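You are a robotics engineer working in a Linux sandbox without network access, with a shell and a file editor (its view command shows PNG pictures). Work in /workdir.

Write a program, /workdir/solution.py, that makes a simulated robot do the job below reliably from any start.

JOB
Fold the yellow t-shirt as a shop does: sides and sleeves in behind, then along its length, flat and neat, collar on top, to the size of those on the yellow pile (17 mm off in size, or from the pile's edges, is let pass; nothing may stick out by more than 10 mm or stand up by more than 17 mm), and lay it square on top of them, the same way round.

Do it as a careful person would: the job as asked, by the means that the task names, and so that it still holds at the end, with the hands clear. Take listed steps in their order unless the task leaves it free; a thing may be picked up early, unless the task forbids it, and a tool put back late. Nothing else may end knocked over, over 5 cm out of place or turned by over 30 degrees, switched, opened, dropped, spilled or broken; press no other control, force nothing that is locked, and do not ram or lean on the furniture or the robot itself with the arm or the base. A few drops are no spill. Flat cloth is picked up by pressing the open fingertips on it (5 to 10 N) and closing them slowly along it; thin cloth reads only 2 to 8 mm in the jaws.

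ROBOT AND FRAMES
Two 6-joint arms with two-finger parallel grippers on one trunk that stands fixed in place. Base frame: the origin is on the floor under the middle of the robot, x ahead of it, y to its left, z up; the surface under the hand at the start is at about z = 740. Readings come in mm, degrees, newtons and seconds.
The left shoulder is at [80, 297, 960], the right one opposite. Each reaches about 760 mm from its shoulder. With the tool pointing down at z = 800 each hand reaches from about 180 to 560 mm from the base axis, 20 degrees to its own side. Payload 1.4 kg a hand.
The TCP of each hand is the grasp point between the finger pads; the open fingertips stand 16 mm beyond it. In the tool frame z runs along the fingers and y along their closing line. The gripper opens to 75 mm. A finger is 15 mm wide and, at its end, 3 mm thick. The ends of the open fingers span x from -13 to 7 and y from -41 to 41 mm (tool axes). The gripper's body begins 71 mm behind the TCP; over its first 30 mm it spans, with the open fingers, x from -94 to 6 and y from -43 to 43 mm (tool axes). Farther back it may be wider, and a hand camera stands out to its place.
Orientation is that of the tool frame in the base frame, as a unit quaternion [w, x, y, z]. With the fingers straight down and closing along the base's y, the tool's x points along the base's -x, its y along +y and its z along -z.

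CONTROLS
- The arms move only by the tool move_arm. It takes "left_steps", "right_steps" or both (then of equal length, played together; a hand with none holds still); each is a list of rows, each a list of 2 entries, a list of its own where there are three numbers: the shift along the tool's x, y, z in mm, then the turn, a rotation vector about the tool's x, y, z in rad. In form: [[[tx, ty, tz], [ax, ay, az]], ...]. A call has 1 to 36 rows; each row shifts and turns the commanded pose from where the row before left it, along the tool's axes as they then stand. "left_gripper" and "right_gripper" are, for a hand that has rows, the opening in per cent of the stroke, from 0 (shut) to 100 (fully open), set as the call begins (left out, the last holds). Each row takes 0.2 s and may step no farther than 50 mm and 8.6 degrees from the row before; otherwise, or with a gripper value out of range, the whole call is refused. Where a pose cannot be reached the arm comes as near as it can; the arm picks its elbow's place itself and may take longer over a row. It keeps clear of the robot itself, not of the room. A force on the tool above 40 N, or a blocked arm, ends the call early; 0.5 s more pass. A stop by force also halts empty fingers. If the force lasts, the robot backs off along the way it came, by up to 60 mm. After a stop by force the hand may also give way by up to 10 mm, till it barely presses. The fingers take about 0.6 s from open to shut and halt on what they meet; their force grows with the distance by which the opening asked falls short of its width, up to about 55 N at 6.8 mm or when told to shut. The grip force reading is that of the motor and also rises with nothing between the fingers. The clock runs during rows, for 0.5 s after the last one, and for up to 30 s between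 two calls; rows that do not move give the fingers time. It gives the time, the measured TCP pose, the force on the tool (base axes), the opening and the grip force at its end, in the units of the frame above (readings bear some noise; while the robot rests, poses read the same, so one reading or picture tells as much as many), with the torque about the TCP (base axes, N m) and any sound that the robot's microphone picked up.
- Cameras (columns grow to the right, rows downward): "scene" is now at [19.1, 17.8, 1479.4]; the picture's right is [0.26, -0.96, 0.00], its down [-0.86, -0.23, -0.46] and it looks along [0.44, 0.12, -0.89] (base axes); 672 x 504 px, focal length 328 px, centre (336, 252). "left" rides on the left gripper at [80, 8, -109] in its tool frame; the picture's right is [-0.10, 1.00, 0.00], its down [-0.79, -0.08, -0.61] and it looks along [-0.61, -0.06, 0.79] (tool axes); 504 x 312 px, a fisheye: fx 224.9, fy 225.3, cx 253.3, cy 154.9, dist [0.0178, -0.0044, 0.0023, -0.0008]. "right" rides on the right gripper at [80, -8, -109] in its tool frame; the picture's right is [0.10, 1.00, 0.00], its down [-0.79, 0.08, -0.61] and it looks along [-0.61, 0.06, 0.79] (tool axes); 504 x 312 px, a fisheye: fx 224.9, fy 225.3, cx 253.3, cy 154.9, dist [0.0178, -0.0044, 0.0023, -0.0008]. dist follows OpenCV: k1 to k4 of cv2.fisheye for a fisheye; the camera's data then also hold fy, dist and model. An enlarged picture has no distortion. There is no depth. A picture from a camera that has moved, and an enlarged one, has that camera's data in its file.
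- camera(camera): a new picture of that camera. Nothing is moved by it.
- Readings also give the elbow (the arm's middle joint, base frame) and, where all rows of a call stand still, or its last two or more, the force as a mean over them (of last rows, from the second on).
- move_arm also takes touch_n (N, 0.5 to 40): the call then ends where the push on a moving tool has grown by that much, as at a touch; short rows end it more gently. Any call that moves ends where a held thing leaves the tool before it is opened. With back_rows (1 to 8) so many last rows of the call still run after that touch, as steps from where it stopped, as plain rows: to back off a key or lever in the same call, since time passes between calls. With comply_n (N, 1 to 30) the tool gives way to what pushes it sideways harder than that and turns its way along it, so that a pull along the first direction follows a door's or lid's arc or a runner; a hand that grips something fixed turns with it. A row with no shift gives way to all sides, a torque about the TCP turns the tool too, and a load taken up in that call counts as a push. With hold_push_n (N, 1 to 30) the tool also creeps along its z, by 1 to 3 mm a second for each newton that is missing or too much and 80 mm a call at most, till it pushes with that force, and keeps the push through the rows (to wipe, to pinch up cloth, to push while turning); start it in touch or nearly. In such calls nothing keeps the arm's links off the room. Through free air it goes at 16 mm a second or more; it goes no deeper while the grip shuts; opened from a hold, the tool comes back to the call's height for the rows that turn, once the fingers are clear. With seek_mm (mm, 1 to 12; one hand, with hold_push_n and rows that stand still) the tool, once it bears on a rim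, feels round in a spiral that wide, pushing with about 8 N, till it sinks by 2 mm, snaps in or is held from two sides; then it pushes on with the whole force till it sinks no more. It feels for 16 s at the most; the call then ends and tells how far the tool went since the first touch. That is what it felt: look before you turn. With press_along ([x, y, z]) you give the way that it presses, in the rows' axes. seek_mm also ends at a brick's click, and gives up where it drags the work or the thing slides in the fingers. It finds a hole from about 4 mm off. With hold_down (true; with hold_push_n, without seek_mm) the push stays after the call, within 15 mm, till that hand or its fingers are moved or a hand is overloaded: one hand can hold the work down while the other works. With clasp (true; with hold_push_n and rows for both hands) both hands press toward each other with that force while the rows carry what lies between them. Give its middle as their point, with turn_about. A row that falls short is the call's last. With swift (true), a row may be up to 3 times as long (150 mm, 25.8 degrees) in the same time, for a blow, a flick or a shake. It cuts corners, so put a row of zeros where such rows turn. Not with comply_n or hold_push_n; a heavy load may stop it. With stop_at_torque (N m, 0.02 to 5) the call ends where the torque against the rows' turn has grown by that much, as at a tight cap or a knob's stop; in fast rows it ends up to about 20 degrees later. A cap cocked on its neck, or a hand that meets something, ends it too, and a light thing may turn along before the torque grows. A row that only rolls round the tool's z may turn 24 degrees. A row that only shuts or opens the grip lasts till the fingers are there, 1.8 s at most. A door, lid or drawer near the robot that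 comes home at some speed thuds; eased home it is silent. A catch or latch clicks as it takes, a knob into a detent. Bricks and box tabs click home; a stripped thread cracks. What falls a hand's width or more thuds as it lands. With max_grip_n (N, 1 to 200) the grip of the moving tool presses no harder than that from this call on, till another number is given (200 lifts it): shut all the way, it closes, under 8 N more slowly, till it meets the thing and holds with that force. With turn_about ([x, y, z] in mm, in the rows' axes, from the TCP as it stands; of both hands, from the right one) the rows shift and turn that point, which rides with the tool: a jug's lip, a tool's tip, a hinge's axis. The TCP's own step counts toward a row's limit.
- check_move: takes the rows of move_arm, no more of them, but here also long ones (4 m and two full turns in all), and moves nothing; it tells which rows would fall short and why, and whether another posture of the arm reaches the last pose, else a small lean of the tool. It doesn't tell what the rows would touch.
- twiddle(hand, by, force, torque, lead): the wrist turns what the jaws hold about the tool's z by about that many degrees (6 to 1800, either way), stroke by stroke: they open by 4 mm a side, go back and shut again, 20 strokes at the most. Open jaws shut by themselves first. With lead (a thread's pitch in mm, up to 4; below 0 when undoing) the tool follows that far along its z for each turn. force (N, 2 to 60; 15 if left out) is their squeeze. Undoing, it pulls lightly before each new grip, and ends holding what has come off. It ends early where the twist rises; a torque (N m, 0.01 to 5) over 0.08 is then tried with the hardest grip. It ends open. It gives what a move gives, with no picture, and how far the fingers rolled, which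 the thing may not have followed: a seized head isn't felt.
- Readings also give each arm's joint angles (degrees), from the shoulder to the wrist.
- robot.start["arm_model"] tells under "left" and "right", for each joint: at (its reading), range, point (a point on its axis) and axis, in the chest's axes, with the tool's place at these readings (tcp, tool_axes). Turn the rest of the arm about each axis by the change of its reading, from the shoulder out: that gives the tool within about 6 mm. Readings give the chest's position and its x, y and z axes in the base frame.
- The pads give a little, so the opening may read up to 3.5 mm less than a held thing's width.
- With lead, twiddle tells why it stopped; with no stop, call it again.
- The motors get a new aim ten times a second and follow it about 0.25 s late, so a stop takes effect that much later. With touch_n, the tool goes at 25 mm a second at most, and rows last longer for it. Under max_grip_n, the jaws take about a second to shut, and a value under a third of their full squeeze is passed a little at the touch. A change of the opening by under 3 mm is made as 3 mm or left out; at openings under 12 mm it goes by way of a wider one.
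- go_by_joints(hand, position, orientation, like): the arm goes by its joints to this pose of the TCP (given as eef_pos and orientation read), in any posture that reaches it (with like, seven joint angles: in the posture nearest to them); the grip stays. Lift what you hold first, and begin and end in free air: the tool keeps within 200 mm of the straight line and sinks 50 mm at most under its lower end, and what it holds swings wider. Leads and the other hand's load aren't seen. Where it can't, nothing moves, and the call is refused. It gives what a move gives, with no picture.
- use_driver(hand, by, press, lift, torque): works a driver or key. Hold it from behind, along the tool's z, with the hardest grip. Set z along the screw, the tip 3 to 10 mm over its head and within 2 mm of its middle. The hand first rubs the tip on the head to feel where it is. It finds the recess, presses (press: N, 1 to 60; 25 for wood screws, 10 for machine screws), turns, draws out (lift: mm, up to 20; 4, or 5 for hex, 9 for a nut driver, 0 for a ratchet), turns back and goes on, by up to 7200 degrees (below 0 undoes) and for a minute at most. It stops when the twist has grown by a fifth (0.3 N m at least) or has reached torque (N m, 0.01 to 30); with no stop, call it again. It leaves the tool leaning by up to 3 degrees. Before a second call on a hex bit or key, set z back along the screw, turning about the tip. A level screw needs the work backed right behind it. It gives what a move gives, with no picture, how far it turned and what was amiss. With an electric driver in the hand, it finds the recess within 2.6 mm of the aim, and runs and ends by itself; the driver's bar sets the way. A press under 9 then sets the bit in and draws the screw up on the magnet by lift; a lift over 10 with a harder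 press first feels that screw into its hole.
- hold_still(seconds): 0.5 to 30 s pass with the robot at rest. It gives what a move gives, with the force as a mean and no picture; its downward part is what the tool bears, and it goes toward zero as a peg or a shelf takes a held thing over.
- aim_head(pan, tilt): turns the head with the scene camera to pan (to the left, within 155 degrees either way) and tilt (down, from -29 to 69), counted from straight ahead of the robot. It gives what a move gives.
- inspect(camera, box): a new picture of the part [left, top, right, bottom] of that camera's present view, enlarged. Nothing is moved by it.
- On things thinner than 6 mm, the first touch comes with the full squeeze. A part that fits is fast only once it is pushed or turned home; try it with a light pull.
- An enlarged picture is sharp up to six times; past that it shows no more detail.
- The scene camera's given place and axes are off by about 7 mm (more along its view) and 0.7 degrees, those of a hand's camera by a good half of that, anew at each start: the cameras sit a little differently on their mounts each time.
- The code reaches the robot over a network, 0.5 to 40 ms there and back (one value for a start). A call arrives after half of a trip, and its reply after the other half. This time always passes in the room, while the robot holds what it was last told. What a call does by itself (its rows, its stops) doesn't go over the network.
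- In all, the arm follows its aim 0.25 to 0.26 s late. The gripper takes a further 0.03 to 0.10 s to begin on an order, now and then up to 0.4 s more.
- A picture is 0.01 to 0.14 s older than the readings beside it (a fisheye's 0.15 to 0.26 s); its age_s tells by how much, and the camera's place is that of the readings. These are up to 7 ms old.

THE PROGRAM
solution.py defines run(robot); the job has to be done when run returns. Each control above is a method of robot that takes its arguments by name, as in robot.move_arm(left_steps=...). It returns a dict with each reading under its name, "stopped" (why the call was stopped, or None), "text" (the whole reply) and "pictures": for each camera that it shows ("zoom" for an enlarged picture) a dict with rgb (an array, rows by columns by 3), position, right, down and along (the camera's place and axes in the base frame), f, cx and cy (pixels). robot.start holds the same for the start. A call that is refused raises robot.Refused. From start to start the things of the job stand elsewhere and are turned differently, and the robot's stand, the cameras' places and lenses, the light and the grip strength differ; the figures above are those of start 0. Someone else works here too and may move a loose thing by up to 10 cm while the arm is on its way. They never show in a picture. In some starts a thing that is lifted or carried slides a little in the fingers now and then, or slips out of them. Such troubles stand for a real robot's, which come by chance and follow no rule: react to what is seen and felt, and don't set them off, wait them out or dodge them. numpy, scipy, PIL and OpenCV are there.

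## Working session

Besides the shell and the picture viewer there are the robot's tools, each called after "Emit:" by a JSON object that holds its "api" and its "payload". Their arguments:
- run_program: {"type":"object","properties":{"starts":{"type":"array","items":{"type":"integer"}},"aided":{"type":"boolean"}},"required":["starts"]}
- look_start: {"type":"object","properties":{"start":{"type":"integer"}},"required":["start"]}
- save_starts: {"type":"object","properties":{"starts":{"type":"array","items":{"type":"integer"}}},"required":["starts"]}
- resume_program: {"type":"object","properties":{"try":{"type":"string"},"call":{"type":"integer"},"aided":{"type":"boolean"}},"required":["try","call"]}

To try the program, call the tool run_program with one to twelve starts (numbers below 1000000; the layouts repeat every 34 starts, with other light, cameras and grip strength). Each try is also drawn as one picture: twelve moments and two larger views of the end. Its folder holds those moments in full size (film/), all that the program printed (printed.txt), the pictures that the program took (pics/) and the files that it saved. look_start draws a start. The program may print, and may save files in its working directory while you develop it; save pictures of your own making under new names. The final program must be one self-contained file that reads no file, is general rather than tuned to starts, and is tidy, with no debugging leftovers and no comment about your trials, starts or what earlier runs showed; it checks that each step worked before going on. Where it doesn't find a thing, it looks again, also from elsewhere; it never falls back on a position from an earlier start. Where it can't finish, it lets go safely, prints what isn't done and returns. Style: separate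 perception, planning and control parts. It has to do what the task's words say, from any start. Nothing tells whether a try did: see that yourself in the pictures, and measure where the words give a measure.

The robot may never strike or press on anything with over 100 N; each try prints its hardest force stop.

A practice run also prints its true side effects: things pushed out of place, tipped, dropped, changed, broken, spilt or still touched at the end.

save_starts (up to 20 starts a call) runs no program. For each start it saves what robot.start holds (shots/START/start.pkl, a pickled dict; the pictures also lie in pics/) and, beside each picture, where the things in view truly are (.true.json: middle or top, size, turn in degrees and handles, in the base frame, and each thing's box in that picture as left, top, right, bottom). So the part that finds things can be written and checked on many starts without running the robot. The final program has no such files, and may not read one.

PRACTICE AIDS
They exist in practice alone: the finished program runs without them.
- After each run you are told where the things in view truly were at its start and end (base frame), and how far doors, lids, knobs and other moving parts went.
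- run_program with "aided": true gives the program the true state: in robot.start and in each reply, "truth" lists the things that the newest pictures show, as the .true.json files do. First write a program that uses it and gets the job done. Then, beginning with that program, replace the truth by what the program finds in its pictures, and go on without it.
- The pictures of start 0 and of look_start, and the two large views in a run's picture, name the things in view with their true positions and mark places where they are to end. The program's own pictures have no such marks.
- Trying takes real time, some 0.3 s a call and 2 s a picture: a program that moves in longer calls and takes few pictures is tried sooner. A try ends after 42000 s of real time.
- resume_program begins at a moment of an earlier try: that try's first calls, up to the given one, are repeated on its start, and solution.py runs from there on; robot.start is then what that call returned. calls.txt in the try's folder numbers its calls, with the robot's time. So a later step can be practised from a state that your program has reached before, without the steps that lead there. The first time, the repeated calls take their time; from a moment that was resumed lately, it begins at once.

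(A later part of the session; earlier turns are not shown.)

```bash
cd /workdir/dev; cat f2.py; cat dbg2.py; cat lib.py
```

```text
# ---------------------------------------------------------------- planning: the arms

HANDS = ("left", "right")
OTHER = {"left": "right", "right": "left"}
SIDE = {"left": 1, "right": -1}
UP = np.array([0.0, 0.0, 1.0])
TIP, TIP_HALF_WIDTH = np.array([-2.0, 0.0, 16.0]), 8.0      # the middle of the fingers' ends, in tool axes
JOINT_LIMITS = np.radians([[-130, 130], [-60, 105], [34, 152], [-81, 81], [12, 168], [-112, 112]])
JOINT_STEP = 0.25                                           # the most that a joint turns in one row
# Balls (link, x, y, z, radius) that hold an arm: upper arm, forearm, wrist and hand, each in its own axes.
ARM_BALLS = np.array([[0, 0, 0, 0, 50], [0, 65, 0, 2, 44], [0, 132, 0, 0, 50], [0, 201, 0, 0, 48], [0, 280, 0, 2, 60],
                      [1, 61, 0, 26, 46], [1, 31, 0, 58, 85], [1, 115, 0, 10, 40], [1, 162, 0, 0, 30],
                      [1, 211, 0, 18, 42], [1, 250, 0, -22, 39], [2, 14, 0, -2, 49], [2, 96, 0, 24, 35],
                      [3, 85, 0, -118, 18], [3, 40, 0, -115, 10], [3, -85, 53, -64, 15], [3, -85, -53, -64, 15],
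                      [3, -46, 0, -159, 32], [3, -44, 0, -100, 35], [3, -15, 45, -48, 15], [3, -15, -45, -48, 15],
                      [3, -3, 30, 0, 10], [3, -3, -30, 0, 10]])
# Balls (x, y, z, radius; tool axes) that must stay off the table: the camera, the gripper's body and the wrist.
HAND_BALLS = np.array([[80, 0, -109, 27], [40, 0, -115, 12], [-88, 37, -80, 10], [-88, -37, -80, 10],
                       [0, 37, -80, 10], [0, -37, -80, 10], [-44, 0, -140, 45], [-44, 0, -205, 52]], float)
ARM_GAP, PLATE_GAP = 38.0, 18.0


def quaternion_matrix(q):
    return Rot.from_quat([q[1], q[2], q[3], q[0]]).as_matrix()


def cross(a, b):
    return a[..., [1, 2, 0]] * b[..., [2, 0, 1]] - a[..., [2, 0, 1]] * b[..., [1, 2, 0]]


def ball_gaps(a, b):
    return np.linalg.norm(a[:, None] - b[None], axis=2) - ARM_BALLS[:, 4, None] - ARM_BALLS[:, 4]


@dataclass
class Goal:
    """Where the fingertips are to be, and how the hand should stand.

    The jaws close across the heading. Lean points the fingers along the heading; tilt raises the left finger.
    Slack 0 holds tilt and heading fast, slack 1 lets them yield to the reach; the lean always yields.
    A firm goal (1) keeps an edge that was pinched at this lean pointing along the heading, whatever else yields.
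    All of the hand but the fingers stays over the floor.
    """
    tip: np.ndarray
    heading: float
    lean: float = 0.0
    tilt: float = 0.0
    slack: float = 0.0
    floor: float = TABLE_Z
    firm: float = 0.0

    def toward(self, other, share):
        return Goal(*(a + (b - a) * share for a, b in zip(astuple(self), astuple(other))))

    def but(self, shift=(0, 0, 0), **changes):
        return replace(self, tip=self.tip + np.asarray(shift, float), **changes)

    def rows_to(self, other, step):
        """How many rows the way to the other goal takes, at this many mm a row."""
        turn = np.abs(np.subtract(astuple(other)[1:4], astuple(self)[1:4])).max()
        return max(1, int(np.ceil(max(np.linalg.norm(other.tip - self.tip) / step, turn / 6) - 0.05)))


class Chain:
    """One arm's joints and links."""

    JOINTS = [0, 1, 3, 4, 5, 6]

    def __init__(self, start, hand):
        model = start["arm_model"][hand]
        chest_axes, chest = np.array(start["chest axes"]), np.array(start["chest position"])
        self.zero = np.radians(np.array(model["at"])[self.JOINTS])
        self.points = np.array(model["point"])[self.JOINTS] @ chest_axes + chest
        axes = np.array(model["axis"])[self.JOINTS] @ chest_axes
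        self.axes = axes / np.linalg.norm(axes, axis=1, keepdims=True)
        self.tcp = np.array(start[hand + "_eef_pos"], float)
        self.tool = quaternion_matrix(start[hand + "_orientation"])
        self.side, self.base = SIDE[hand], self.points[0, :2]
        self.shift, self.offsets = np.zeros(3), np.zeros(6)      # of the true arm from the one that is read

    def forward(self, q, shift=0.0):
        """TCP, tool axes, and a point on and the axis of each joint."""
        turn, place, points, axes = np.eye(3), np.zeros(3) + shift, [], []
        for axis, point, angle in zip(self.axes, self.points, q - self.zero):
            points.append(turn @ point + place)
            axes.append(turn @ axis)
            turn = turn @ cv2.Rodrigues(axis * angle)[0]
            place = points[-1] - turn @ point
        return turn @ self.tcp + place, turn @ self.tool, np.array(points), np.array(axes)

    def tip(self, q):
        tcp, tool, _, _ = self.forward(q, self.shift)
        return tcp + tool @ TIP - UP * TIP_HALF_WIDTH * abs(tool[2, 0])

    def goal(self, q, like):
        """The goal that this posture fulfils, otherwise like the given one."""
        tool = self.forward(q)[1]
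        heading = like.heading + wrap(np.degrees(np.arctan2(-tool[0, 1], tool[1, 1])) - like.heading)
        return replace(like, tip=self.tip(q), heading=heading, lean=np.degrees(np.arctan2(-tool[2, 0], -tool[2, 2])),
                       tilt=np.degrees(np.arcsin(tool[2, 1])))

    def balls(self, q):
        """The centres of the ARM_BALLS, as the robot itself reckons them."""
        tcp, tool, points, axes = self.forward(q - self.offsets)
        along = np.diff(points[1:5], axis=0)
        along /= np.linalg.norm(along, axis=1, keepdims=True)
        frames = np.r_[np.stack([along, np.tile(axes[1], (3, 1)), cross(along, axes[1])], -1), [tool]]
        link = ARM_BALLS[:, 0]
        return np.r_[points[1:4], [tcp]][link] + np.einsum("kij,kj->ki", frames[link], ARM_BALLS[:, 1:4])

    def _goal_misses(self, q, goal):
        """Pairs of a weighted miss and its slope: of the fingertips' place, the hand's stance, and the floor."""
        tcp, tool, points, axes = self.forward(q, self.shift)
        end = tcp + tool @ TIP
        yield from zip((end - UP * TIP_HALF_WIDTH * abs(tool[2, 0]) - goal.tip) / 0.3, cross(axes, end - points).T / 0.3)
        ahead, left = np.r_[direction(goal.heading), 0], np.r_[direction(goal.heading + 90), 0]
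        tilt, lean = np.radians(goal.tilt), np.radians(goal.lean)
        upright = UP * np.cos(tilt) - left * np.sin(tilt)
        if goal.firm > 0.5:
            edge = tool[:, 2] * np.sin(lean) - tool[:, 0] * np.cos(lean)
            right_angles = (tool[:, 1], upright, 6), (edge, left, 1), (edge, UP, 5)
        else:
            right_angles = ((tool[:, 1], upright, 0.7 + 14 * goal.slack), (tool[:, 1], ahead, 3 + 12 * goal.slack),
                            (tool[:, 2], ahead * np.cos(lean) + upright * np.sin(lean), 15))
        for axis, normal, give in right_angles:
            yield axis @ normal / np.radians(give), cross(axes, axis) @ normal / np.radians(give)
        centres = tcp + HAND_BALLS[:, :3] @ tool.T
        for centre, room in zip(centres, centres[:, 2] - goal.floor - HAND_BALLS[:, 3] - 10):
            if room < 0:
                yield room, cross(axes, centre - points) @ UP

    def _robot_misses(self, q, other, before, caution):
        """Pairs of a weighted miss and its slope: of the joints' limits, and the gaps to the plate and the other arm."""
        beyond = q - self.offsets - np.clip(q - self.offsets, *(JOINT_LIMITS + caution * np.radians([3, -3])).T)
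        if before is not None:
            beyond += q - np.clip(q, before - JOINT_STEP, before + JOINT_STEP)
        yield from zip(beyond / 0.005, np.diag(beyond != 0) / 0.005)
        tcp, _, points, axes = self.forward(q, self.shift)
        if other is None and tcp[0] > 360:
            return
        own = self.balls(q)
        off_plate = own - np.clip(own, *PLATE)
        off_plate[~off_plate.any(1)] = (1e-3, 0, 0)
        rooms = np.linalg.norm(off_plate, axis=1) - ARM_BALLS[:, 4] - PLATE_GAP - 8 * caution
        for i in np.nonzero((rooms < 0) & (ARM_BALLS[:, 0] == 3))[0]:
            yield rooms[i], cross(axes, own[i] - points) @ off_plate[i] / np.linalg.norm(off_plate[i])
        if other is not None:
            rooms = ball_gaps(own, other) - ARM_GAP - 12 * caution
            for i in np.nonzero(rooms.min(1) < 0)[0]:
                way, moving = own[i] - other[rooms[i].argmin()], np.arange(6) < (2, 3, 4, 6)[ARM_BALLS[i, 0]]
                yield rooms[i].min() / 2, cross(axes, own[i] - points) @ way / np.linalg.norm(way) * moving / 2

    def _rough_posture(self, goal):
        toward = bearing(goal.tip[:2] - self.base)
        roll = np.clip(wrap(goal.heading - toward), -105, 105)
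        return np.radians([toward * np.sign(self.axes[0, 2]), 35, 95, 40, 90, roll * self.side])

    def solve(self, goal, q=None, other=None, before=None, caution=0):
        """The posture that best meets the goal, and its cost (under 10 is good).

        It keeps clear of the other arm's balls, the more so with caution, and within a row of the posture before.
        """
        q, damping, step = self._rough_posture(goal) if q is None else q, 2.0, np.ones(6)
        for _ in range(60):
            pairs = [*self._goal_misses(q, goal), *self._robot_misses(q, other, before, caution)]
            misses, slopes = map(np.array, zip(*pairs))
            if np.abs(step).max() < 3e-4:
                break
            step = -np.linalg.solve(slopes.T @ slopes + damping * np.eye(6), slopes.T @ misses)
            step *= min(1.0, 0.15 / (np.abs(step).max() + 1e-12))
            q, damping = q + step, damping * 1.18
        return q, float(misses @ misses)

    def cost(self, goals):
        """How hard it is to meet these goals one after the other."""
        q, total = None, 0.0
        for goal in goals:
            q, cost = self.solve(goal, q)
            total += cost
        return total


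def solve_both(chains, goals, postures, steady=False, caution=0):
    """The postures with those of the hands that have goals renewed, clear of each other. Steady: within one row."""
    before, postures = postures if steady else {}, dict(postures)
    for hand, goal in goals.items():
        postures[hand], cost = chains[hand].solve(goal, postures.get(hand), None, before.get(hand), caution)
        hard(cost, hand, goal, postures[hand])
    for turn in range(4):
        balls = {hand: chains[hand].balls(postures[hand]) for hand in HANDS}
        if ball_gaps(*balls.values()).min() > ARM_GAP - 4 + 12 * caution:
            break
        for i, (hand, goal) in enumerate(goals.items()):
            clear, _ = chains[hand].solve(goal, postures[hand], balls[OTHER[hand]], before.get(hand), caution)
            halfway = len(goals) > 1 and turn == i == 0
            postures[hand] = (clear + postures[hand]) / 2 if halfway else clear
            balls[hand] = chains[hand].balls(postures[hand])
    return postures


import os, time, pickle, json
_T0 = time.time()
START = int(os.getcwd().split("start")[-1].split("_")[0]) if "start" in os.path.basename(os.getcwd()) else 0
VAR = START // 34
np.set_printoptions(precision=1, suppress=True, linewidth=170, legacy="1.25")
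_count, _hard, _truth = {}, {}, {}
def _next(name):
    _count[name] = _count.get(name, 0) + 1
    return _count[name]
def note(text):
    with open("log.txt", "a") as f:
        if _hard: f.write("  hard " + " ".join(f"{h} {v[0]:.0f} at {v[1]} q {v[2]}" for h, v in _hard.items()) + "\n"); _hard.clear()
        f.write(text + "\n")
def hard(cost, hand, goal, q):
    if cost > max(15, _hard.get(hand, (0,))[0]): _hard[hand] = cost, goal.tip.round(), np.degrees(q).round()
def probe(thing, **values): thing.probe = {k: np.round(v, 1) for k, v in values.items()}
def state(m, tag, hands=("left", "right")):
    s = f"[{tag}] t={m.probe['t']:.1f} real={time.time()-_T0:.0f} gap={m.gap({}):.0f}"
    for h in hands:
        a = m.arms[h]; g = a.stance
        s += f"\n    {h[0]} tip={a.tip.round(1)} e={(a.tip-a.goal.tip).round(1)} h/l/t={g.heading:.0f}/{g.lean:.0f}/{g.tilt:.0f} F={a.push} o={a.opening}"
    note(s)
def peek(hands, pinches):
    for h, p in pinches.items():
        if p.thick and not os.environ.get("FAKE"): hands.robot.inspect(camera=h, box=[132, 80, 372, 260])
def _top(camera, frame, polys, z, u, v):
    U, V = np.meshgrid(np.arange(u[1], u[0], -1.0), np.arange(v[1], v[0], -1.0), indexing="ij")
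    im = cv2.remap(camera.rgb, camera.pixels(frame.at(U, V), z), None, cv2.INTER_LINEAR)
    for k, poly in enumerate(polys):
        l = frame.local(poly)
        for a, b in zip(l, np.roll(l, -1, 0)):
            for p in np.linspace(a, b, max(2, int(np.linalg.norm(a - b) / 6))): cv2.circle(im, (int(round(v[1] - p[1])), int(round(u[1] - p[0]))), 1, (255, 0, 0) if k == 1 and len(polys) == 2 else (0, 0, 255), -1)
    return im
def keep(name, view, frame, polys=(), z=745, u=(-60, 500), v=(-280, 280)):
    name = {"folded on one side": "flap", "folded on both sides": "strip", "folded": "packet"}.get(name, name)
    cv2.imwrite(f"top_{name}{_next(name)}.png", _top(view.camera, frame, polys, z, u, v)[..., ::-1])
def shot(name, camera, **things):
    name += str(_next(name)); pile, packet = things["pile"], things["packet"]
    data = {k: v and (v.origin, v.angle) for k, v in things.items() if k != "packet"}
    data.update(camera=dict(camera.__dict__), truth=dict(_truth), packet=dict(camera=dict(packet.view.camera.__dict__), mask=np.packbits(packet.mask), frame=(packet.frame.origin, packet.frame.angle)))
    pickle.dump(data, open(name + ".pkl", "wb"))
    polys = [pile.put(PILE_OUTLINE)] + ([things["found"].put(packet.rim[::4, :2])] if things.get("found") else [])
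    cv2.imwrite(f"top_{name}.png", _top(camera, pile, polys, PILE_RIM_Z if "bare" in name else PILE_TOP_Z + 12, (-60, 280), (-150, 150))[..., ::-1])
class Spy:
    def __init__(self, robot): self._robot, self.start, self.Refused = robot, robot.start, robot.Refused
    def __getattr__(self, name):
        call = getattr(self._robot, name)
        if name not in ("inspect", "camera"): return call
        def spied(**k):
            r = call(**k)
            for t in r.get("truth", []):
                if "own_corners" in t:
                    if t != _truth.get("shirt") and (k["camera"] == "scene" or name == "camera"): note(f"  TRUTH top {t['top_z']} centre {t['centre']} corners {t['corners']} neck {t.get('neck')} own {t['own_corners']}".replace(".0", ""))
                    _truth["shirt"] = t
                elif "folded" in t["name"]:
                    key = "top" if t["centre"][2] > 762 else "bottom"; now = (t["centre"], t["yaw"] + 90, t["tilt"])
                    if now != _truth.get(key): note(f"  SLAB {key} {now}".replace(".0", ""))
                    _truth[key] = now
            return r
        return spied
import sys,os,glob,json,re,pickle
os.makedirs('/tmp/work',exist_ok=True); os.chdir('/tmp/work'); open('log.txt','w')
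for _f in ('f1','f2','f3','f4','f5','dbg2'): exec(compile(open(f'/workdir/dev/{_f}.py').read(),_f+'.py','exec'))
sys.path.insert(0,'/workdir/dev')
from viz import sheet, load
def cam(f): return Camera(load(f))
def camd(d):
    c=Camera.__new__(Camera); c.__dict__.update(d); return c
def runs(run): return sorted(glob.glob(f'/workdir/runs/{run}_start*'),key=lambda p:int(p.split('start')[-1].split('_')[0]))
piles={11:(409,-442,-17),24:(532,-420,-20)}
for _s in range(34):
    _t=[x for x in json.load(open(f'/workdir/shots/{_s}/pics/000_scene.true.json'))['things'] if 'folded' in x['name']]
    if _t: _t=max(_t,key=lambda x:x['centre'][2]); piles[_s]=(*_t['centre'][:2],_t['yaw']+90)
```

```bash
cd /workdir/dev; cat f3.py
```

```text
# ---------------------------------------------------------------- planning: the cloth

PARK = {"left": Goal(np.array([150.0, 540, 1000]), 70, 10, slack=1),
        "right": Goal(np.array([90.0, -540, 1000]), -82, 10, slack=1)}
THINNEST, THICKEST = 0.8, 13.0      # what the jaws read with cloth between them
GYRATION = 80.0                     # the folded shirt's radius of gyration


def above(xy, height):
    return np.r_[xy, TABLE_Z + height]


@dataclass
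class Pinch:
    """How cloth is taken up: the open fingertips press on it at the goal, and close."""
    goal: Goal
    opening: float = 40.0
    scoop: np.ndarray = None        # how the hand shifts while they close, if it is steered then
    least: float = THINNEST         # a thinner hold lacks a layer
    deeper: tuple = (0, 0, 0)       # how the goal shifts after a miss,
    steeper: float = 0.0            # and how its tilt changes
    thick: bool = False             # the fingers come down on many layers

    def again(self):
        return replace(self, goal=self.goal.but(self.deeper, tilt=self.goal.tilt + self.steeper),
                       opening=self.opening + 8, least=max(0.85 * self.least, THINNEST))


@dataclass
class Hold:
    """A pinch that has taken, and how the hand then stood."""
    pinch: Pinch
    stance: Goal

    @property
    def xy(self):
        return self.stance.tip[:2]

    def finger(self, side):
        """Where the left (side 1) or right (side -1) finger came down."""
        goal = self.pinch.goal
        return goal.tip[:2] + side * self.pinch.opening / 2 * direction(goal.heading + 90)


class Turn:
    """Turns the open shirt on the table, held at the ends of a diagonal, till its collar points to the right."""

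    stage = OPEN
    ANGLE, HEIGHT, DIAGONAL, STEPS = -84.0, 6.0, -42.0, 6
    SPOTS = {"left": [(30, 135)], "right": [(362, -165), (325, -205), (280, -185), (230, -135)]}
    LEANS = {"left": 5, "right": 20}

    def __init__(self, shirt, pile, chains):
        self.start, self.end = shirt.frame, self._place(shirt)
        self.frames = self._frames(pile)
        self.pinches = {hand: Pinch(self._easiest_goal(shirt, hand, chains[hand])) for hand in HANDS}
        self.away = [{hand: UP * 55 for hand in HANDS}]

    @classmethod
    def _place(cls, shirt):
        return Frame.through(OPEN_MIDDLE, (np.clip(shirt.frame.put(OPEN_MIDDLE)[0], 470, 490), 165), cls.ANGLE)

    @classmethod
    def is_needed(cls, shirt):
        off = np.linalg.norm(cls._place(shirt).put(OPEN_MIDDLE) - shirt.frame.put(OPEN_MIDDLE))
        return off > 70 or abs(shirt.frame.angle - cls.ANGLE) > 14

    def _frames(self, pile):
        """The shirt's places on its way: it is shifted mostly along the held diagonal, and keeps off the pile."""
        angles = np.linspace(self.start.angle, self.end.angle, self.STEPS + 1)
        ways = direction((angles[1:] + angles[:-1]) / 2 + self.DIAGONAL).T
        ease = [np.outer(way, way) + 0.12 * np.eye(2) for way in ways]
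        rim, edge = cKDTree(along_outline(pile.put(rectangle(-6, 223, 95)), 10)), along_outline(OPEN_OUTLINE, 10)
        frames, middle = [self.start], self.start.put(OPEN_MIDDLE)
        for i, angle in enumerate(angles[1:-1]):
            middle = middle + ease[i] @ np.linalg.solve(sum(ease[i:]), self.end.put(OPEN_MIDDLE) - middle)
            places = [Frame.through(OPEN_MIDDLE, middle + (0, aside), angle) for aside in range(0, 121, 6)]
            frames.append(next((frame for frame in places if rim.query(frame.put(edge))[0].min() > 30), places[-1]))
            middle = frames[-1].put(OPEN_MIDDLE)
        return frames + [self.end]

    def _way(self, goal):
        """The goals of a hand that starts at this one."""
        spot = self.start.local(goal.tip[:2])
        return [Goal(above(frame.put(spot), self.HEIGHT), goal.heading + frame.angle - self.start.angle, goal.lean,
                     slack=0.6 * (frame is not self.start)) for frame in self.frames]

    def _easiest_goal(self, shirt, hand, chain):
        options = []
        for spot in self.SPOTS[hand]:
            goals = [Goal(above(shirt.at(spot), 2), heading, self.LEANS[hand]) for heading in range(-100, 141, 20)]
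            options.append(min(((chain.cost(self._way(goal)[::3]), goal) for goal in goals), key=lambda x: x[0]))
            note(f"  hold {hand} {spot} cost {options[-1][0]:.0f} heading {options[-1][1].heading}")
            if options[-1][0] < 25:
                break
        return min(options, key=lambda option: option[0])[1]

    def route(self, holds):
        ways = [self._way(replace(holds[hand].pinch.goal, tip=holds[hand].stance.tip)) for hand in HANDS]
        return [dict(zip(HANDS, goals)) for goals in zip(*ways)]


class Flip:
    """Lifts the shirt by the line of its first fold and lays it on its face, so that this side falls on its back."""

    stage, end = FLAPPED, Frame.through(OPEN_MIDDLE, (530, 70), -135)
    SPOTS = {"left": (26, -96), "right": (394, -99)}
    STRETCH, LEAN = 16.0, 12.0
    LAYING = ((362, 380), (362, 352), (300, 320), (215, 240), (45, 42))      # how far short of the end, and how high

    def __init__(self, shirt):
        self.start, self.aim = shirt.frame, self.end.moved((0, -27))      # the hanging cloth lands beyond the aim
        self.pinches = {hand: Pinch(Goal(above(shirt.at(spot), 2), self.start.angle + 180, self.LEAN))
                        for hand, spot in self.SPOTS.items()}
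        self.away = [{hand: np.r_[12 * self.end.v, 55] for hand in HANDS}]

    def _line(self, holds, frame, height, slack=1.0):
        """Both hands on the fold's line of a shirt in this frame, holding it taut."""
        span = np.linalg.norm(holds["left"].xy - holds["right"].xy) + self.STRETCH
        spots = {"left": (26, 92), "right": (26 + span, 96)}
        return {hand: Goal(above(frame.put(spot), height), frame.angle + 180, self.LEAN, slack=slack)
                for hand, spot in spots.items()}

    def rise(self, holds):
        low, top = self.start.moved((0, -152)), self.aim.moved((0, -self.LAYING[0][0]))
        route = [{hand: hold.pinch.goal.but(np.r_[20 * self.start.v, 60], slack=0.5) for hand, hold in holds.items()}]
        for shift, turn, height in (0.15, 0.1, 190), (0.5, 0.5, 310), (1, 1, self.LAYING[0][1]):
            middle = (1 - shift) * low.put(OPEN_MIDDLE) + shift * top.put(OPEN_MIDDLE)
            frame = Frame.through(OPEN_MIDDLE, middle, (1 - turn) * low.angle + turn * top.angle)
            route.append(self._line(holds, frame, height))
        return route

    def descent(self, holds):
        route = [self._line(holds, self.aim.moved((0, -short)), height) for short, height in self.LAYING[1:]]
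        return route + [self._line(holds, self.aim, 14, 0.5)]


class SideFold:
    """Folds the second side and its sleeve over the shirt's back, to the width of the pile."""

    stage = STRIP
    WIDTHS, LENGTH = (184, 188), 400      # at the hem, and this far from it
    RIM = {"left": (16, -164.5), "right": (322, -251)}      # the hem's corner and the sleeve's end
    INSIDE, OPENING = 28.0, 42.0
    DROPS = {"left": 24.0, "right": 50.0}      # the heights at which they are let go
    RELEASE = {"left": 50.0, "right": 68.0}

    def __init__(self, shirt):
        self.start = start = shirt.frame
        self.far_edge = shirt.side_edge(start, 1, (10, self.LENGTH))
        u = np.array([0, self.LENGTH])
        hem, chest = start.at(u, np.polyval(line_fit(*self.far_edge), u) - self.WIDTHS)
        self.line = Frame(hem, start.angle + wrap(bearing(chest - hem) - start.angle))
        self.end = self.line.moved((0, FOLDED_WIDTH / 2))
        tips = {hand: above(shirt.at(spot) + (self.INSIDE - self.OPENING / 2) * start.v, 2)
                for hand, spot in self.RIM.items()}
        self.pinches = {
            "left": Pinch(Goal(tips["left"], start.angle + 180, 8), self.OPENING, deeper=np.r_[4 * start.v, 0]),
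            "right": Pinch(Goal(tips["right"], start.angle + 180, 8, -2.5), self.OPENING, least=1.85,
                           deeper=np.r_[10 * start.v, 0])}
        self.away = [{hand: np.r_[12 * start.v, 50] for hand in HANDS}]

    def _drawn_by(self, now, u):
        """How far closing the fingers has drawn the shirt toward them."""
        along, edge = now.side_edge(self.start, 1, (10, self.LENGTH))
        change = edge - np.interp(along, *self.far_edge)
        sound = np.abs(change) < 40
        note(f"  far edge moved {change[::43]}")
        return np.clip(np.polyval(line_fit(along[sound], change[sound]), u), -28, 5) if sound.sum() > 200 else 0.0

    def _arc(self, hold, drop, now):
        u, v = self.line.local(hold.finger(-1))
        radius, drawn = max(-v, 35), self._drawn_by(now, u)
        for share in 0.14, 0.32, 0.52, 0.72, 0.88, 1:
            angle = share * (np.pi - np.arcsin((drop - 18) / radius))
            height = 8 + 10 * share + (0.8 + 0.2 * share ** 3) * radius * np.sin(angle)
            height = max(height, drop + 5) if 0.5 < share < 1 else height
            across = drawn - radius * np.cos(angle) - 3 * share - (self.OPENING / 2 + drawn) * (1 - share) ** 3
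            yield replace(hold.pinch.goal, tip=above(self.line.at(u, across), height), tilt=0, slack=0.4)

    def route(self, holds, now):
        arcs = [self._arc(holds[hand], self.DROPS[hand], now) for hand in HANDS]
        return [dict(zip(HANDS, goals)) for goals in zip(*arcs)]


class LengthFold:
    """Lifts the collar end by the shoulders, draws the shirt to where there is room, and lays it over on the hem."""

    stage = PACKET
    LENGTH, DROP, RELEASE = 238.0, 55.0, 68.0      # the length along the cloth, which the bend shortens
    INSIDE, OPENING = 42.0, 54.0
    DRAWN_TO, TRAIL = np.array([220.0, -50.0]), 240.0

    def __init__(self, strip):
        self.start, self.fold = strip.frame, strip.length - self.LENGTH
        self.end = self._folded(self.start)
        self.across, self.pinches, self.held = {}, {}, {}
        stances = {"left": (4, 33, 6, TABLE_Z), "right": (3, 25, -3, TABLE_Z + 36)}
        for hand, (height, lean, tilt, floor) in stances.items():
            side = -SIDE[hand]
            self.across[hand] = v = np.median(strip.sides[side][1][-35:-5]) - 17.5 * side
            tip = above(self.start.at(np.interp(v, *strip.collar_end) - self.INSIDE + self.OPENING / 2, v), height)
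            self.pinches[hand] = Pinch(Goal(tip, wrap(self.start.angle - 90 * side), lean, tilt, 0.02, floor), self.OPENING,
                                       scoop=np.r_[-14 * self.start.u, -2] * (hand == "left"),
                                       deeper=np.r_[-5 * self.start.u - 4 * side * self.start.v, 0])

    def _folded(self, hem):
        return Frame(hem.at(self.fold, 0), wrap(hem.angle + 180))

    @property
    def away(self):
        return [{hand: np.r_[10 * self.end.u + 12 * SIDE[hand] * self.end.v, 45] for hand in HANDS}]

    def _pair(self, frame, u, height, rise, spread=4.0, tilt=0.0):
        """Both hands on the collar end, which is at u in the frame and points up at the angle `rise`."""
        goals, middle = {}, np.mean(list(self.held.values()))
        for hand, pinch in self.pinches.items():
            ahead, up = (self.held[hand] - middle) * direction(rise)
            tip = above(frame.at(u + ahead, self.across[hand] - SIDE[hand] * spread), height + up)
            goals[hand] = replace(pinch.goal, tip=tip, heading=pinch.goal.heading + wrap(frame.angle - self.start.angle),
                                  tilt=tilt * SIDE[hand], slack=0.3)
        return goals

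    def draw(self, holds):
        """The route to where there is room, and the frame in which the hem's half is then expected."""
        self.held = {hand: self.start.local(hold.finger(SIDE[hand]))[0] + 15 * (hand == "left")
                     for hand, hold in holds.items()}
        held = np.mean(list(self.held.values()))
        route = [self._pair(self.start, held + 20, 30, 10, 1, 3), self._pair(self.start, held + 34, 150, 40, tilt=3)]
        lifted = self.start.at(held + 34, 0)
        way = self.DRAWN_TO - lifted
        off = np.radians(wrap(self.start.angle - bearing(way)))
        for share in 0.33, 0.67, 1:
            swing = 2 * np.arctan(np.tan(off / 2) * np.exp(-share * np.linalg.norm(way) / self.TRAIL)) - off
            frame = Frame(lifted + share * way, self.start.angle + np.degrees(swing))
            route.append(self._pair(frame, 0, 150 + 35 * share, 50, tilt=3))
        return route, frame.moved((95 - held, 0))

    def lay(self, hem):
        """The route that lays the collar end over on the hem's half, which lies in this frame."""
        self.end = self._folded(hem)
        radius = np.mean(list(self.held.values())) - self.fold
        last = np.sqrt(radius ** 2 - (self.DROP - 25) ** 2)
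        steps = ((hem.local(self.DRAWN_TO)[0] - self.fold - 12, 184, 60), (40, 178, 85), (-40, 165, 110),
                 (-0.62 * radius, 125, 135), (-0.9 * last, 80, 160), (-last, self.DROP, 180))
        return [self._pair(hem, self.fold + u, height, rise) for u, height, rise in steps]


class EdgePull:
    """Pulls the folded shirt with the right hand, which holds all layers of its left (1) or right (-1) side."""

    stage = PACKET
    OUTSIDE, RELEASE = 11.0, 30.0
    ON_TABLE, ON_PILE = (TABLE_Z, 54, 14, 14), (PILE_TOP_Z + 4, 54, 4, 22)      # ground, opening, tilt, scoop

    def __init__(self, packet, start, end, side, at, on_pile):
        """One finger comes down on the cloth; the other, beside it and lower, slides under it as the jaws close."""
        self.start, self.end, self.side = start, end, side
        self.ground, opening, tilt, scoop = self.ON_PILE if on_pile else self.ON_TABLE
        inside, rise = opening / 2 * direction(tilt)[0] - self.OUTSIDE, (opening / 2 + 3) * direction(tilt)[1]
        tip = np.r_[start.at(at, packet.side_at(side, at) - side * inside), self.ground + rise]
        self.pinches = {"right": Pinch(Goal(tip, start.angle, 10, -side * tilt, floor=self.ground + 36), opening,
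                                       scoop=np.r_[-side * scoop * start.v, 0.7 * (2 - rise)], least=4.4,
                                       deeper=np.r_[5 * side * start.v, 0], steeper=-3 * side, thick=True)}
        self.away = [{"right": np.r_[side * out * end.v, up]} for out, up in ((10, 25), (48, 80))]

    def _holding(self, hold, xy, z, angle, tilt):
        """The hand's goal while the held edge runs at this angle."""
        heading = hold.stance.heading + angle - self.start.angle
        return {"right": Goal(np.r_[xy, z], heading, hold.stance.lean, -self.side * tilt, floor=self.ground + 16, firm=1)}


def arc_frame(start, end, share):
    """The frame that far along the one steady curve which leads from start to end."""
    turn, chord = wrap(end.angle - start.angle), end.origin - start.origin
    length = share * np.linalg.norm(chord) * np.sinc(share * turn / 360) / np.sinc(turn / 360)
    return Frame(start.origin + length * direction(bearing(chord) + turn * (share - 1) / 2), start.angle + share * turn)


class Slide(EdgePull):
    """Pulls the folded shirt along one steady curve, low over the table or the pile."""

    def __init__(self, packet, start, end, side, at, on_pile):
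        super().__init__(packet, start, end, side, at, on_pile)
        self.lift, self.tilt, self.step = (10, 10, 10) if on_pile else (21, 18, 24)

    def route(self, hold):
        grip, z = self.start.local(hold.xy), hold.stance.tip[2] + self.lift
        count = int(np.linalg.norm(self.end.put(grip) - hold.xy) / self.step) + 1
        frames = [arc_frame(self.start, self.end, share) for share in np.linspace(0, 1, count + 1)]
        heights = [z] * count + [min(z, hold.stance.tip[2] + 13)]
        return [self._holding(hold, frame.put(grip), height, frame.angle, self.tilt) for frame, height in zip(frames, heights)]


@dataclass
class Corner:
    """A corner on the folded shirt's right side to tow it by; all in the shirt's frame."""
    grip: tuple         # where it is held
    sag: tuple          # the hanging cloth comes to lie as if it were held this far from there
    tail: tuple         # the corner across from it
    aside: tuple        # how far from its place the shirt is towed, to be pulled smooth by the other corner
    parallax: tuple     # how far the print of the held shirt seems to lie off
    sense: int          # -1 mirrors the ways
    cost: float

    def near_tail(self, u, v):
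        return (np.abs(u - self.tail[0]) < 75) & (v > 10)


FOLD_CORNER = Corner((50, -70), (-17, 9), (200, 68), (0, 0), (5, 1.5), 1, 0)
COLLAR_CORNER = Corner((158, -68), (12, -14), (25, 68), (12, 12), (-3, -12), -1, 8)


class Steering:
    """Finds the hand's path onto the pile along which the tail, following like a trailer, comes to its place too."""

    HEIGHTS = (14, 26, 40, 58, 280, 330, 410), (58, 76, 96, 100, 100, 76, 24)      # by the distance left
    SHARES = np.linspace(0, 1, 25)
    BOWS = np.array([(a, b) for a in np.arange(-150, 151, 15.0) for b in np.arange(-180, 91, 10.0)])

    def __init__(self, end, corner, grip, base):
        grip = np.add(grip, corner.sag)
        self.goal, self.tail_goal, self.sense, self.base = end.put(grip), end.put(corner.tail), corner.sense, base
        self.length, self.diagonal = np.linalg.norm(corner.tail - grip), bearing(corner.tail - grip)
        self.back = direction(end.angle + self.diagonal)

    def left(self, hand):
        return np.linalg.norm(hand - self.goal, axis=-1)

    def trail(self, paths, tail, drift=1):
        """Where the tail is at each point of the hand's paths. The lifted corner makes it drift to one side."""
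        tails, left = [np.broadcast_to(tail, paths[:, 0].shape)], self.left(paths[:, 1:])
        rise = np.interp(left, *self.HEIGHTS) - np.interp(left, (15, 190), (52, -18))
        reaches = np.sqrt(self.length ** 2 - rise ** 2)
        steps = np.linalg.norm(np.diff(paths, axis=1), axis=2)
        turns = drift * self.sense * np.interp(left, (170, 210), (-2.5, -12)) * steps / reaches
        for hand, reach, turn in zip(paths.swapaxes(0, 1)[1:], reaches.T, turns.T):
            way = tails[-1] - hand
            tails.append(hand + (np.minimum(reach, np.linalg.norm(way, axis=1)) * direction(bearing(way) + turn)).T)
        return np.stack(tails, 1)

    def steer(self, hand, tail):
        """The best of many bowed paths, and its cost. A pull too far off the diagonal would crease the shirt."""
        s, chord = self.SHARES[:, None], self.goal - hand
        bows = self.BOWS * min(np.linalg.norm(chord) / 250, 1) ** 0.5
        offsets = 3 * s * (1 - s) * (bows[:, None, :1] * (1 - s) + bows[:, None, 1:] * s)
        paths = hand + s * chord + offsets * direction(bearing(chord) - 90 * self.sense)
        tails, steps = self.trail(paths, tail), np.diff(paths, axis=1)
        slip = self.sense * wrap(bearing(steps) - bearing(paths - tails)[:, :-1])
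        allowed = np.interp(self.left(paths[:, 1:]), (10, 50), (5, 30))
        strain = ((slip + 8) / 22) ** 2 + ((slip - np.clip(slip, -60, allowed)) / 6) ** 2
        overreach = np.maximum(np.linalg.norm(paths - self.base, axis=2).max(1) - 575, 0)
        miss = (tails[:, -1] - self.tail_goal) @ (self.back[::-1] * (-1, 1))
        costs = (miss / 3.5) ** 2 + (strain * np.linalg.norm(steps, axis=2)).sum(1) / 150 + (overreach / 8) ** 2
        probe(self, miss=miss[costs.argmin()], slip=slip[costs.argmin(), ::4], bows=bows[costs.argmin()], over=overreach[costs.argmin()])
        return paths[costs.argmin()], float(costs.min())


class Tow(EdgePull):
    """Draws the folded shirt onto the pile by a corner, lifted high enough not to push the pile along."""

    LOOKS, LAST = (210, 165, 125, 90), (58, 40, 26, 14)      # distances left: for looks at the tail, and at the end

    def __init__(self, packet, start, place, corner, base, on_pile):
        super().__init__(packet, start, place.moved(corner.aside), -1, corner.grip[0], on_pile)
        self.corner, self.base = corner, base
        self.hold, self.steering, self.angle = None, None, start.angle

    def _goal(self, xy, height):
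        return self._holding(self.hold, xy, TABLE_Z + height, self.angle, np.interp(height, (24, 58), (18, 24)))

    def begin(self, hold):
        """The route that lifts the corner, and the distances left at which the legs of the tow end."""
        self.hold, grip = hold, self.start.local(hold.xy)
        self.steering = Steering(self.end, self.corner, grip, self.base)
        hand = self.start.put(grip + self.corner.sag)
        left = self.steering.left(hand)
        heights = hold.stance.tip[2] - TABLE_Z + 15, np.interp(left, *Steering.HEIGHTS)
        note(f"  tow grip {grip} left {left:.0f} turn {self.end.angle - self.start.angle:.0f} clamp {hold.stance.heading - self.start.angle:.0f} {hold.stance.lean:.0f}")
        onward = hand + 8 * direction(self.start.angle + self.steering.diagonal + 180)
        return ([self._goal(hand, heights[0]), self._goal(onward, max(heights))],
                [look for look in self.LOOKS if look < left - 30] + [self.LAST[-1]])

    def leg(self, hand, shirt, until):
        """The route till this distance is left, and the frame in which the tail is then expected."""
        steering, tail = self.steering, shirt.put(self.corner.tail)
        path, cost = steering.steer(hand, tail)
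        note(f"  leg to {until} hand {self.end.local(hand) - self.end.local(steering.goal)} tail {self.end.local(tail) - self.corner.tail} dist {np.linalg.norm(tail - hand):.0f} cost {cost:.1f} {steering.probe}")
        left = np.minimum.accumulate(steering.left(path))
        tails = steering.trail(path[None], tail)[0]
        swing = np.unwrap(bearing(steering.trail(path[None], tail, drift=0)[0] - path), period=360)
        swing -= swing[0]
        angles = self.angle + swing + steering.SHARES * wrap(self.end.angle - self.angle - swing[-1])
        first = max(until, self.LAST[0])
        marks = np.r_[np.linspace(left[0], first, int(max(left[0] - first, 0) / 24) + 2)[1:], self.LAST[1:]]
        route = []
        for mark in marks[(marks >= until) & (marks < max(left[0], until + 1))]:
            *points, self.angle = (np.interp(-mark, -left, values) for values in (*path.T, *tails.T, angles))
            hand, tail = np.reshape(points, (2, 2))
            route.append(self._goal(hand, np.interp(mark, *Steering.HEIGHTS)))
        angle = self.angle + wrap(bearing(tail - hand) - steering.diagonal - self.angle)
        return route, Frame.through(self.corner.tail, tail, angle)

    def lying(self, hand):
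        """The shirt's frame if it was let go with the hand here."""
        return Frame.through(self.corner.grip, hand, self.angle)

    def finish(self, hand, printed):
        """The last pull along the diagonal, by what the print (if it was seen) shows to be missing."""
        way = -direction(self.steering.diagonal)
        off = offset(printed, self.end)[0] - self.corner.parallax if printed else -self.LAST[-1] * way
        length = np.clip(-(off * way) @ (2, 1) / (way ** 2 @ (2, 1)), 0, 35)
        note(f"  finish off {off} pull {length:.0f}")
        return [self._goal(hand + length * rotated(way, self.end.angle), Steering.HEIGHTS[1][0])]


def gap_between(a, b):
    """The room between two folded shirts, below zero where they overlap."""
    rim = a.put(along_outline(PACKET.outline, 10))
    beyond = np.abs(b.local(rim) - FOLDED_MIDDLE) - (FOLDED_LENGTH / 2, FOLDED_WIDTH / 2)
    return np.where(beyond.max(1) < 0, beyond.max(1), np.linalg.norm(np.maximum(beyond, 0), axis=1)).min()


def pull_point(start, end, v=-55.0):
    """Where along the line v the folded shirt has to be pulled to follow the steady curve from start to end."""
    turn, chord = wrap(end.angle - start.angle), end.put(FOLDED_MIDDLE) - start.put(FOLDED_MIDDLE)
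    ahead, aside = direction(bearing(chord) - start.angle - turn / 2)
    lever = GYRATION ** 2 * np.radians(turn) / (np.linalg.norm(chord) + 1e-6)
    return FOLDED_MIDDLE[0] + lever * aside + (v + lever * ahead) * ahead / min(aside, -0.05)


def tow_starts(start, place, corner, goal):
    """Frames close beside the pile that the folded shirt can be slid to; `goal` is where the corner has to go."""
    for turn in range(-10, 71, 10):
        for way in range(-60, 11, 7):
            for distance in range(200, 400, 10):
                frame = Frame.through(corner.grip, goal + distance * direction(place.angle + 90 + corner.sense * way),
                                      place.angle + corner.sense * turn)
                passing = (gap_between(arc_frame(start, frame, share), place) > 14 for share in (0.7, 0.8, 0.9))
                if gap_between(frame, place) > 22 and all(passing):
                    yield frame
                    break


def plan_approach(packet, place, base, eagerness):
    """The tow to this place on the pile, or the slide that has to come before it. Eagerness counts for the tow."""
    options, start = [], packet.frame
    for corner in FOLD_CORNER, COLLAR_CORNER:
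        steering = Steering(place.moved(corner.aside), corner, corner.grip, base)

        def tow_cost(frame):
            return corner.cost + steering.steer(frame.put(corner.grip), frame.put(corner.tail))[1]

        options.append((tow_cost(start) - eagerness, Tow(packet, start, place, corner, base, False)))
        note(f"  direct {corner.sense} {options[-1][0]:.1f}")
        for frame in tow_starts(start, place, corner, steering.goal):
            wanted = pull_point(start, frame)
            at = np.clip(wanted, 45, 160)
            overreach = max(np.linalg.norm(frame.at(at, -55) - base) - 575, 0)
            near_robot = max(230 - frame.put(PACKET.outline)[:, 0].min(), 0)
            cost = tow_cost(frame) + (overreach / 12) ** 2 + near_robot / 10 + min(abs(wanted - at) / 15, 4)
            options.append((cost, Slide(packet, start, frame, -1, at, False)))
            probe(options[-1][1], corner=corner.sense, at=at, cost=cost, **steering.probe)
    return min(options, key=lambda option: option[0])[1]


def misfit(shift, turn):
    """How far the folded shirt's ends and sides lie from the pile's, if it is off by this shift and turn."""
    return np.abs(shift) + 0.45 * np.multiply.outer(np.abs(np.radians(turn)), (FOLDED_WIDTH, FOLDED_LENGTH))


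def offset(frame, place):
    """The shift of the folded shirt's middle from its place, and its turn."""
    return place.local(frame.put(FOLDED_MIDDLE)) - FOLDED_MIDDLE, wrap(frame.angle - place.angle)


def plan_nudge(packet, start, place, give=5.0):
    """The short slide on the pile that best squares the shirt up. The held edge gives before the rest follows."""
    (shift, turn), lengths, options = offset(start, place), np.arange(0, 61.0), []
    for side in 1, -1:
        for at in range(50, 171, 5):
            lever = np.array([at - FOLDED_MIDDLE[0], 60 * side])
            for slant in np.linspace(0, 1, 6):
                way = direction(90 * side + slant * wrap(bearing(lever) - 90 * side))
                spin = np.degrees(lever[0] * way[1] - lever[1] * way[0]) / GYRATION ** 2
                costs = np.linalg.norm(misfit(shift + lengths[:, None] * way, turn + spin * lengths), 4, axis=1)
                best = (costs + 0.03 * lengths).argmin()
                end = start.moved((lengths[best] + give) * way, lengths[best] * spin, FOLDED_MIDDLE)
                options.append((costs[best] + 0.03 * lengths[best], end, side, at))
    return Slide(packet, start, *min(options, key=lambda option: option[0])[1:], True)


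def place_on(pile, packet):
    """The frame in which the folded shirt lies square on the pile."""
    return Frame.through((packet.length / 2, 0), pile.put(PILE_MIDDLE), pile.angle)


def plan_overlook(pile, chain):
    """The goal from which the right hand's camera sees all of the pile between the open fingers."""
    goal = Goal(np.r_[pile.at(65, 0), PILE_TOP_Z + 185], pile.angle, -10, slack=0.3)
    lean = chain.goal(chain.solve(goal)[0], goal).lean
    return goal.but(np.r_[-np.clip(3 * (lean - goal.lean), 0, 70) * pile.u, 0])
```

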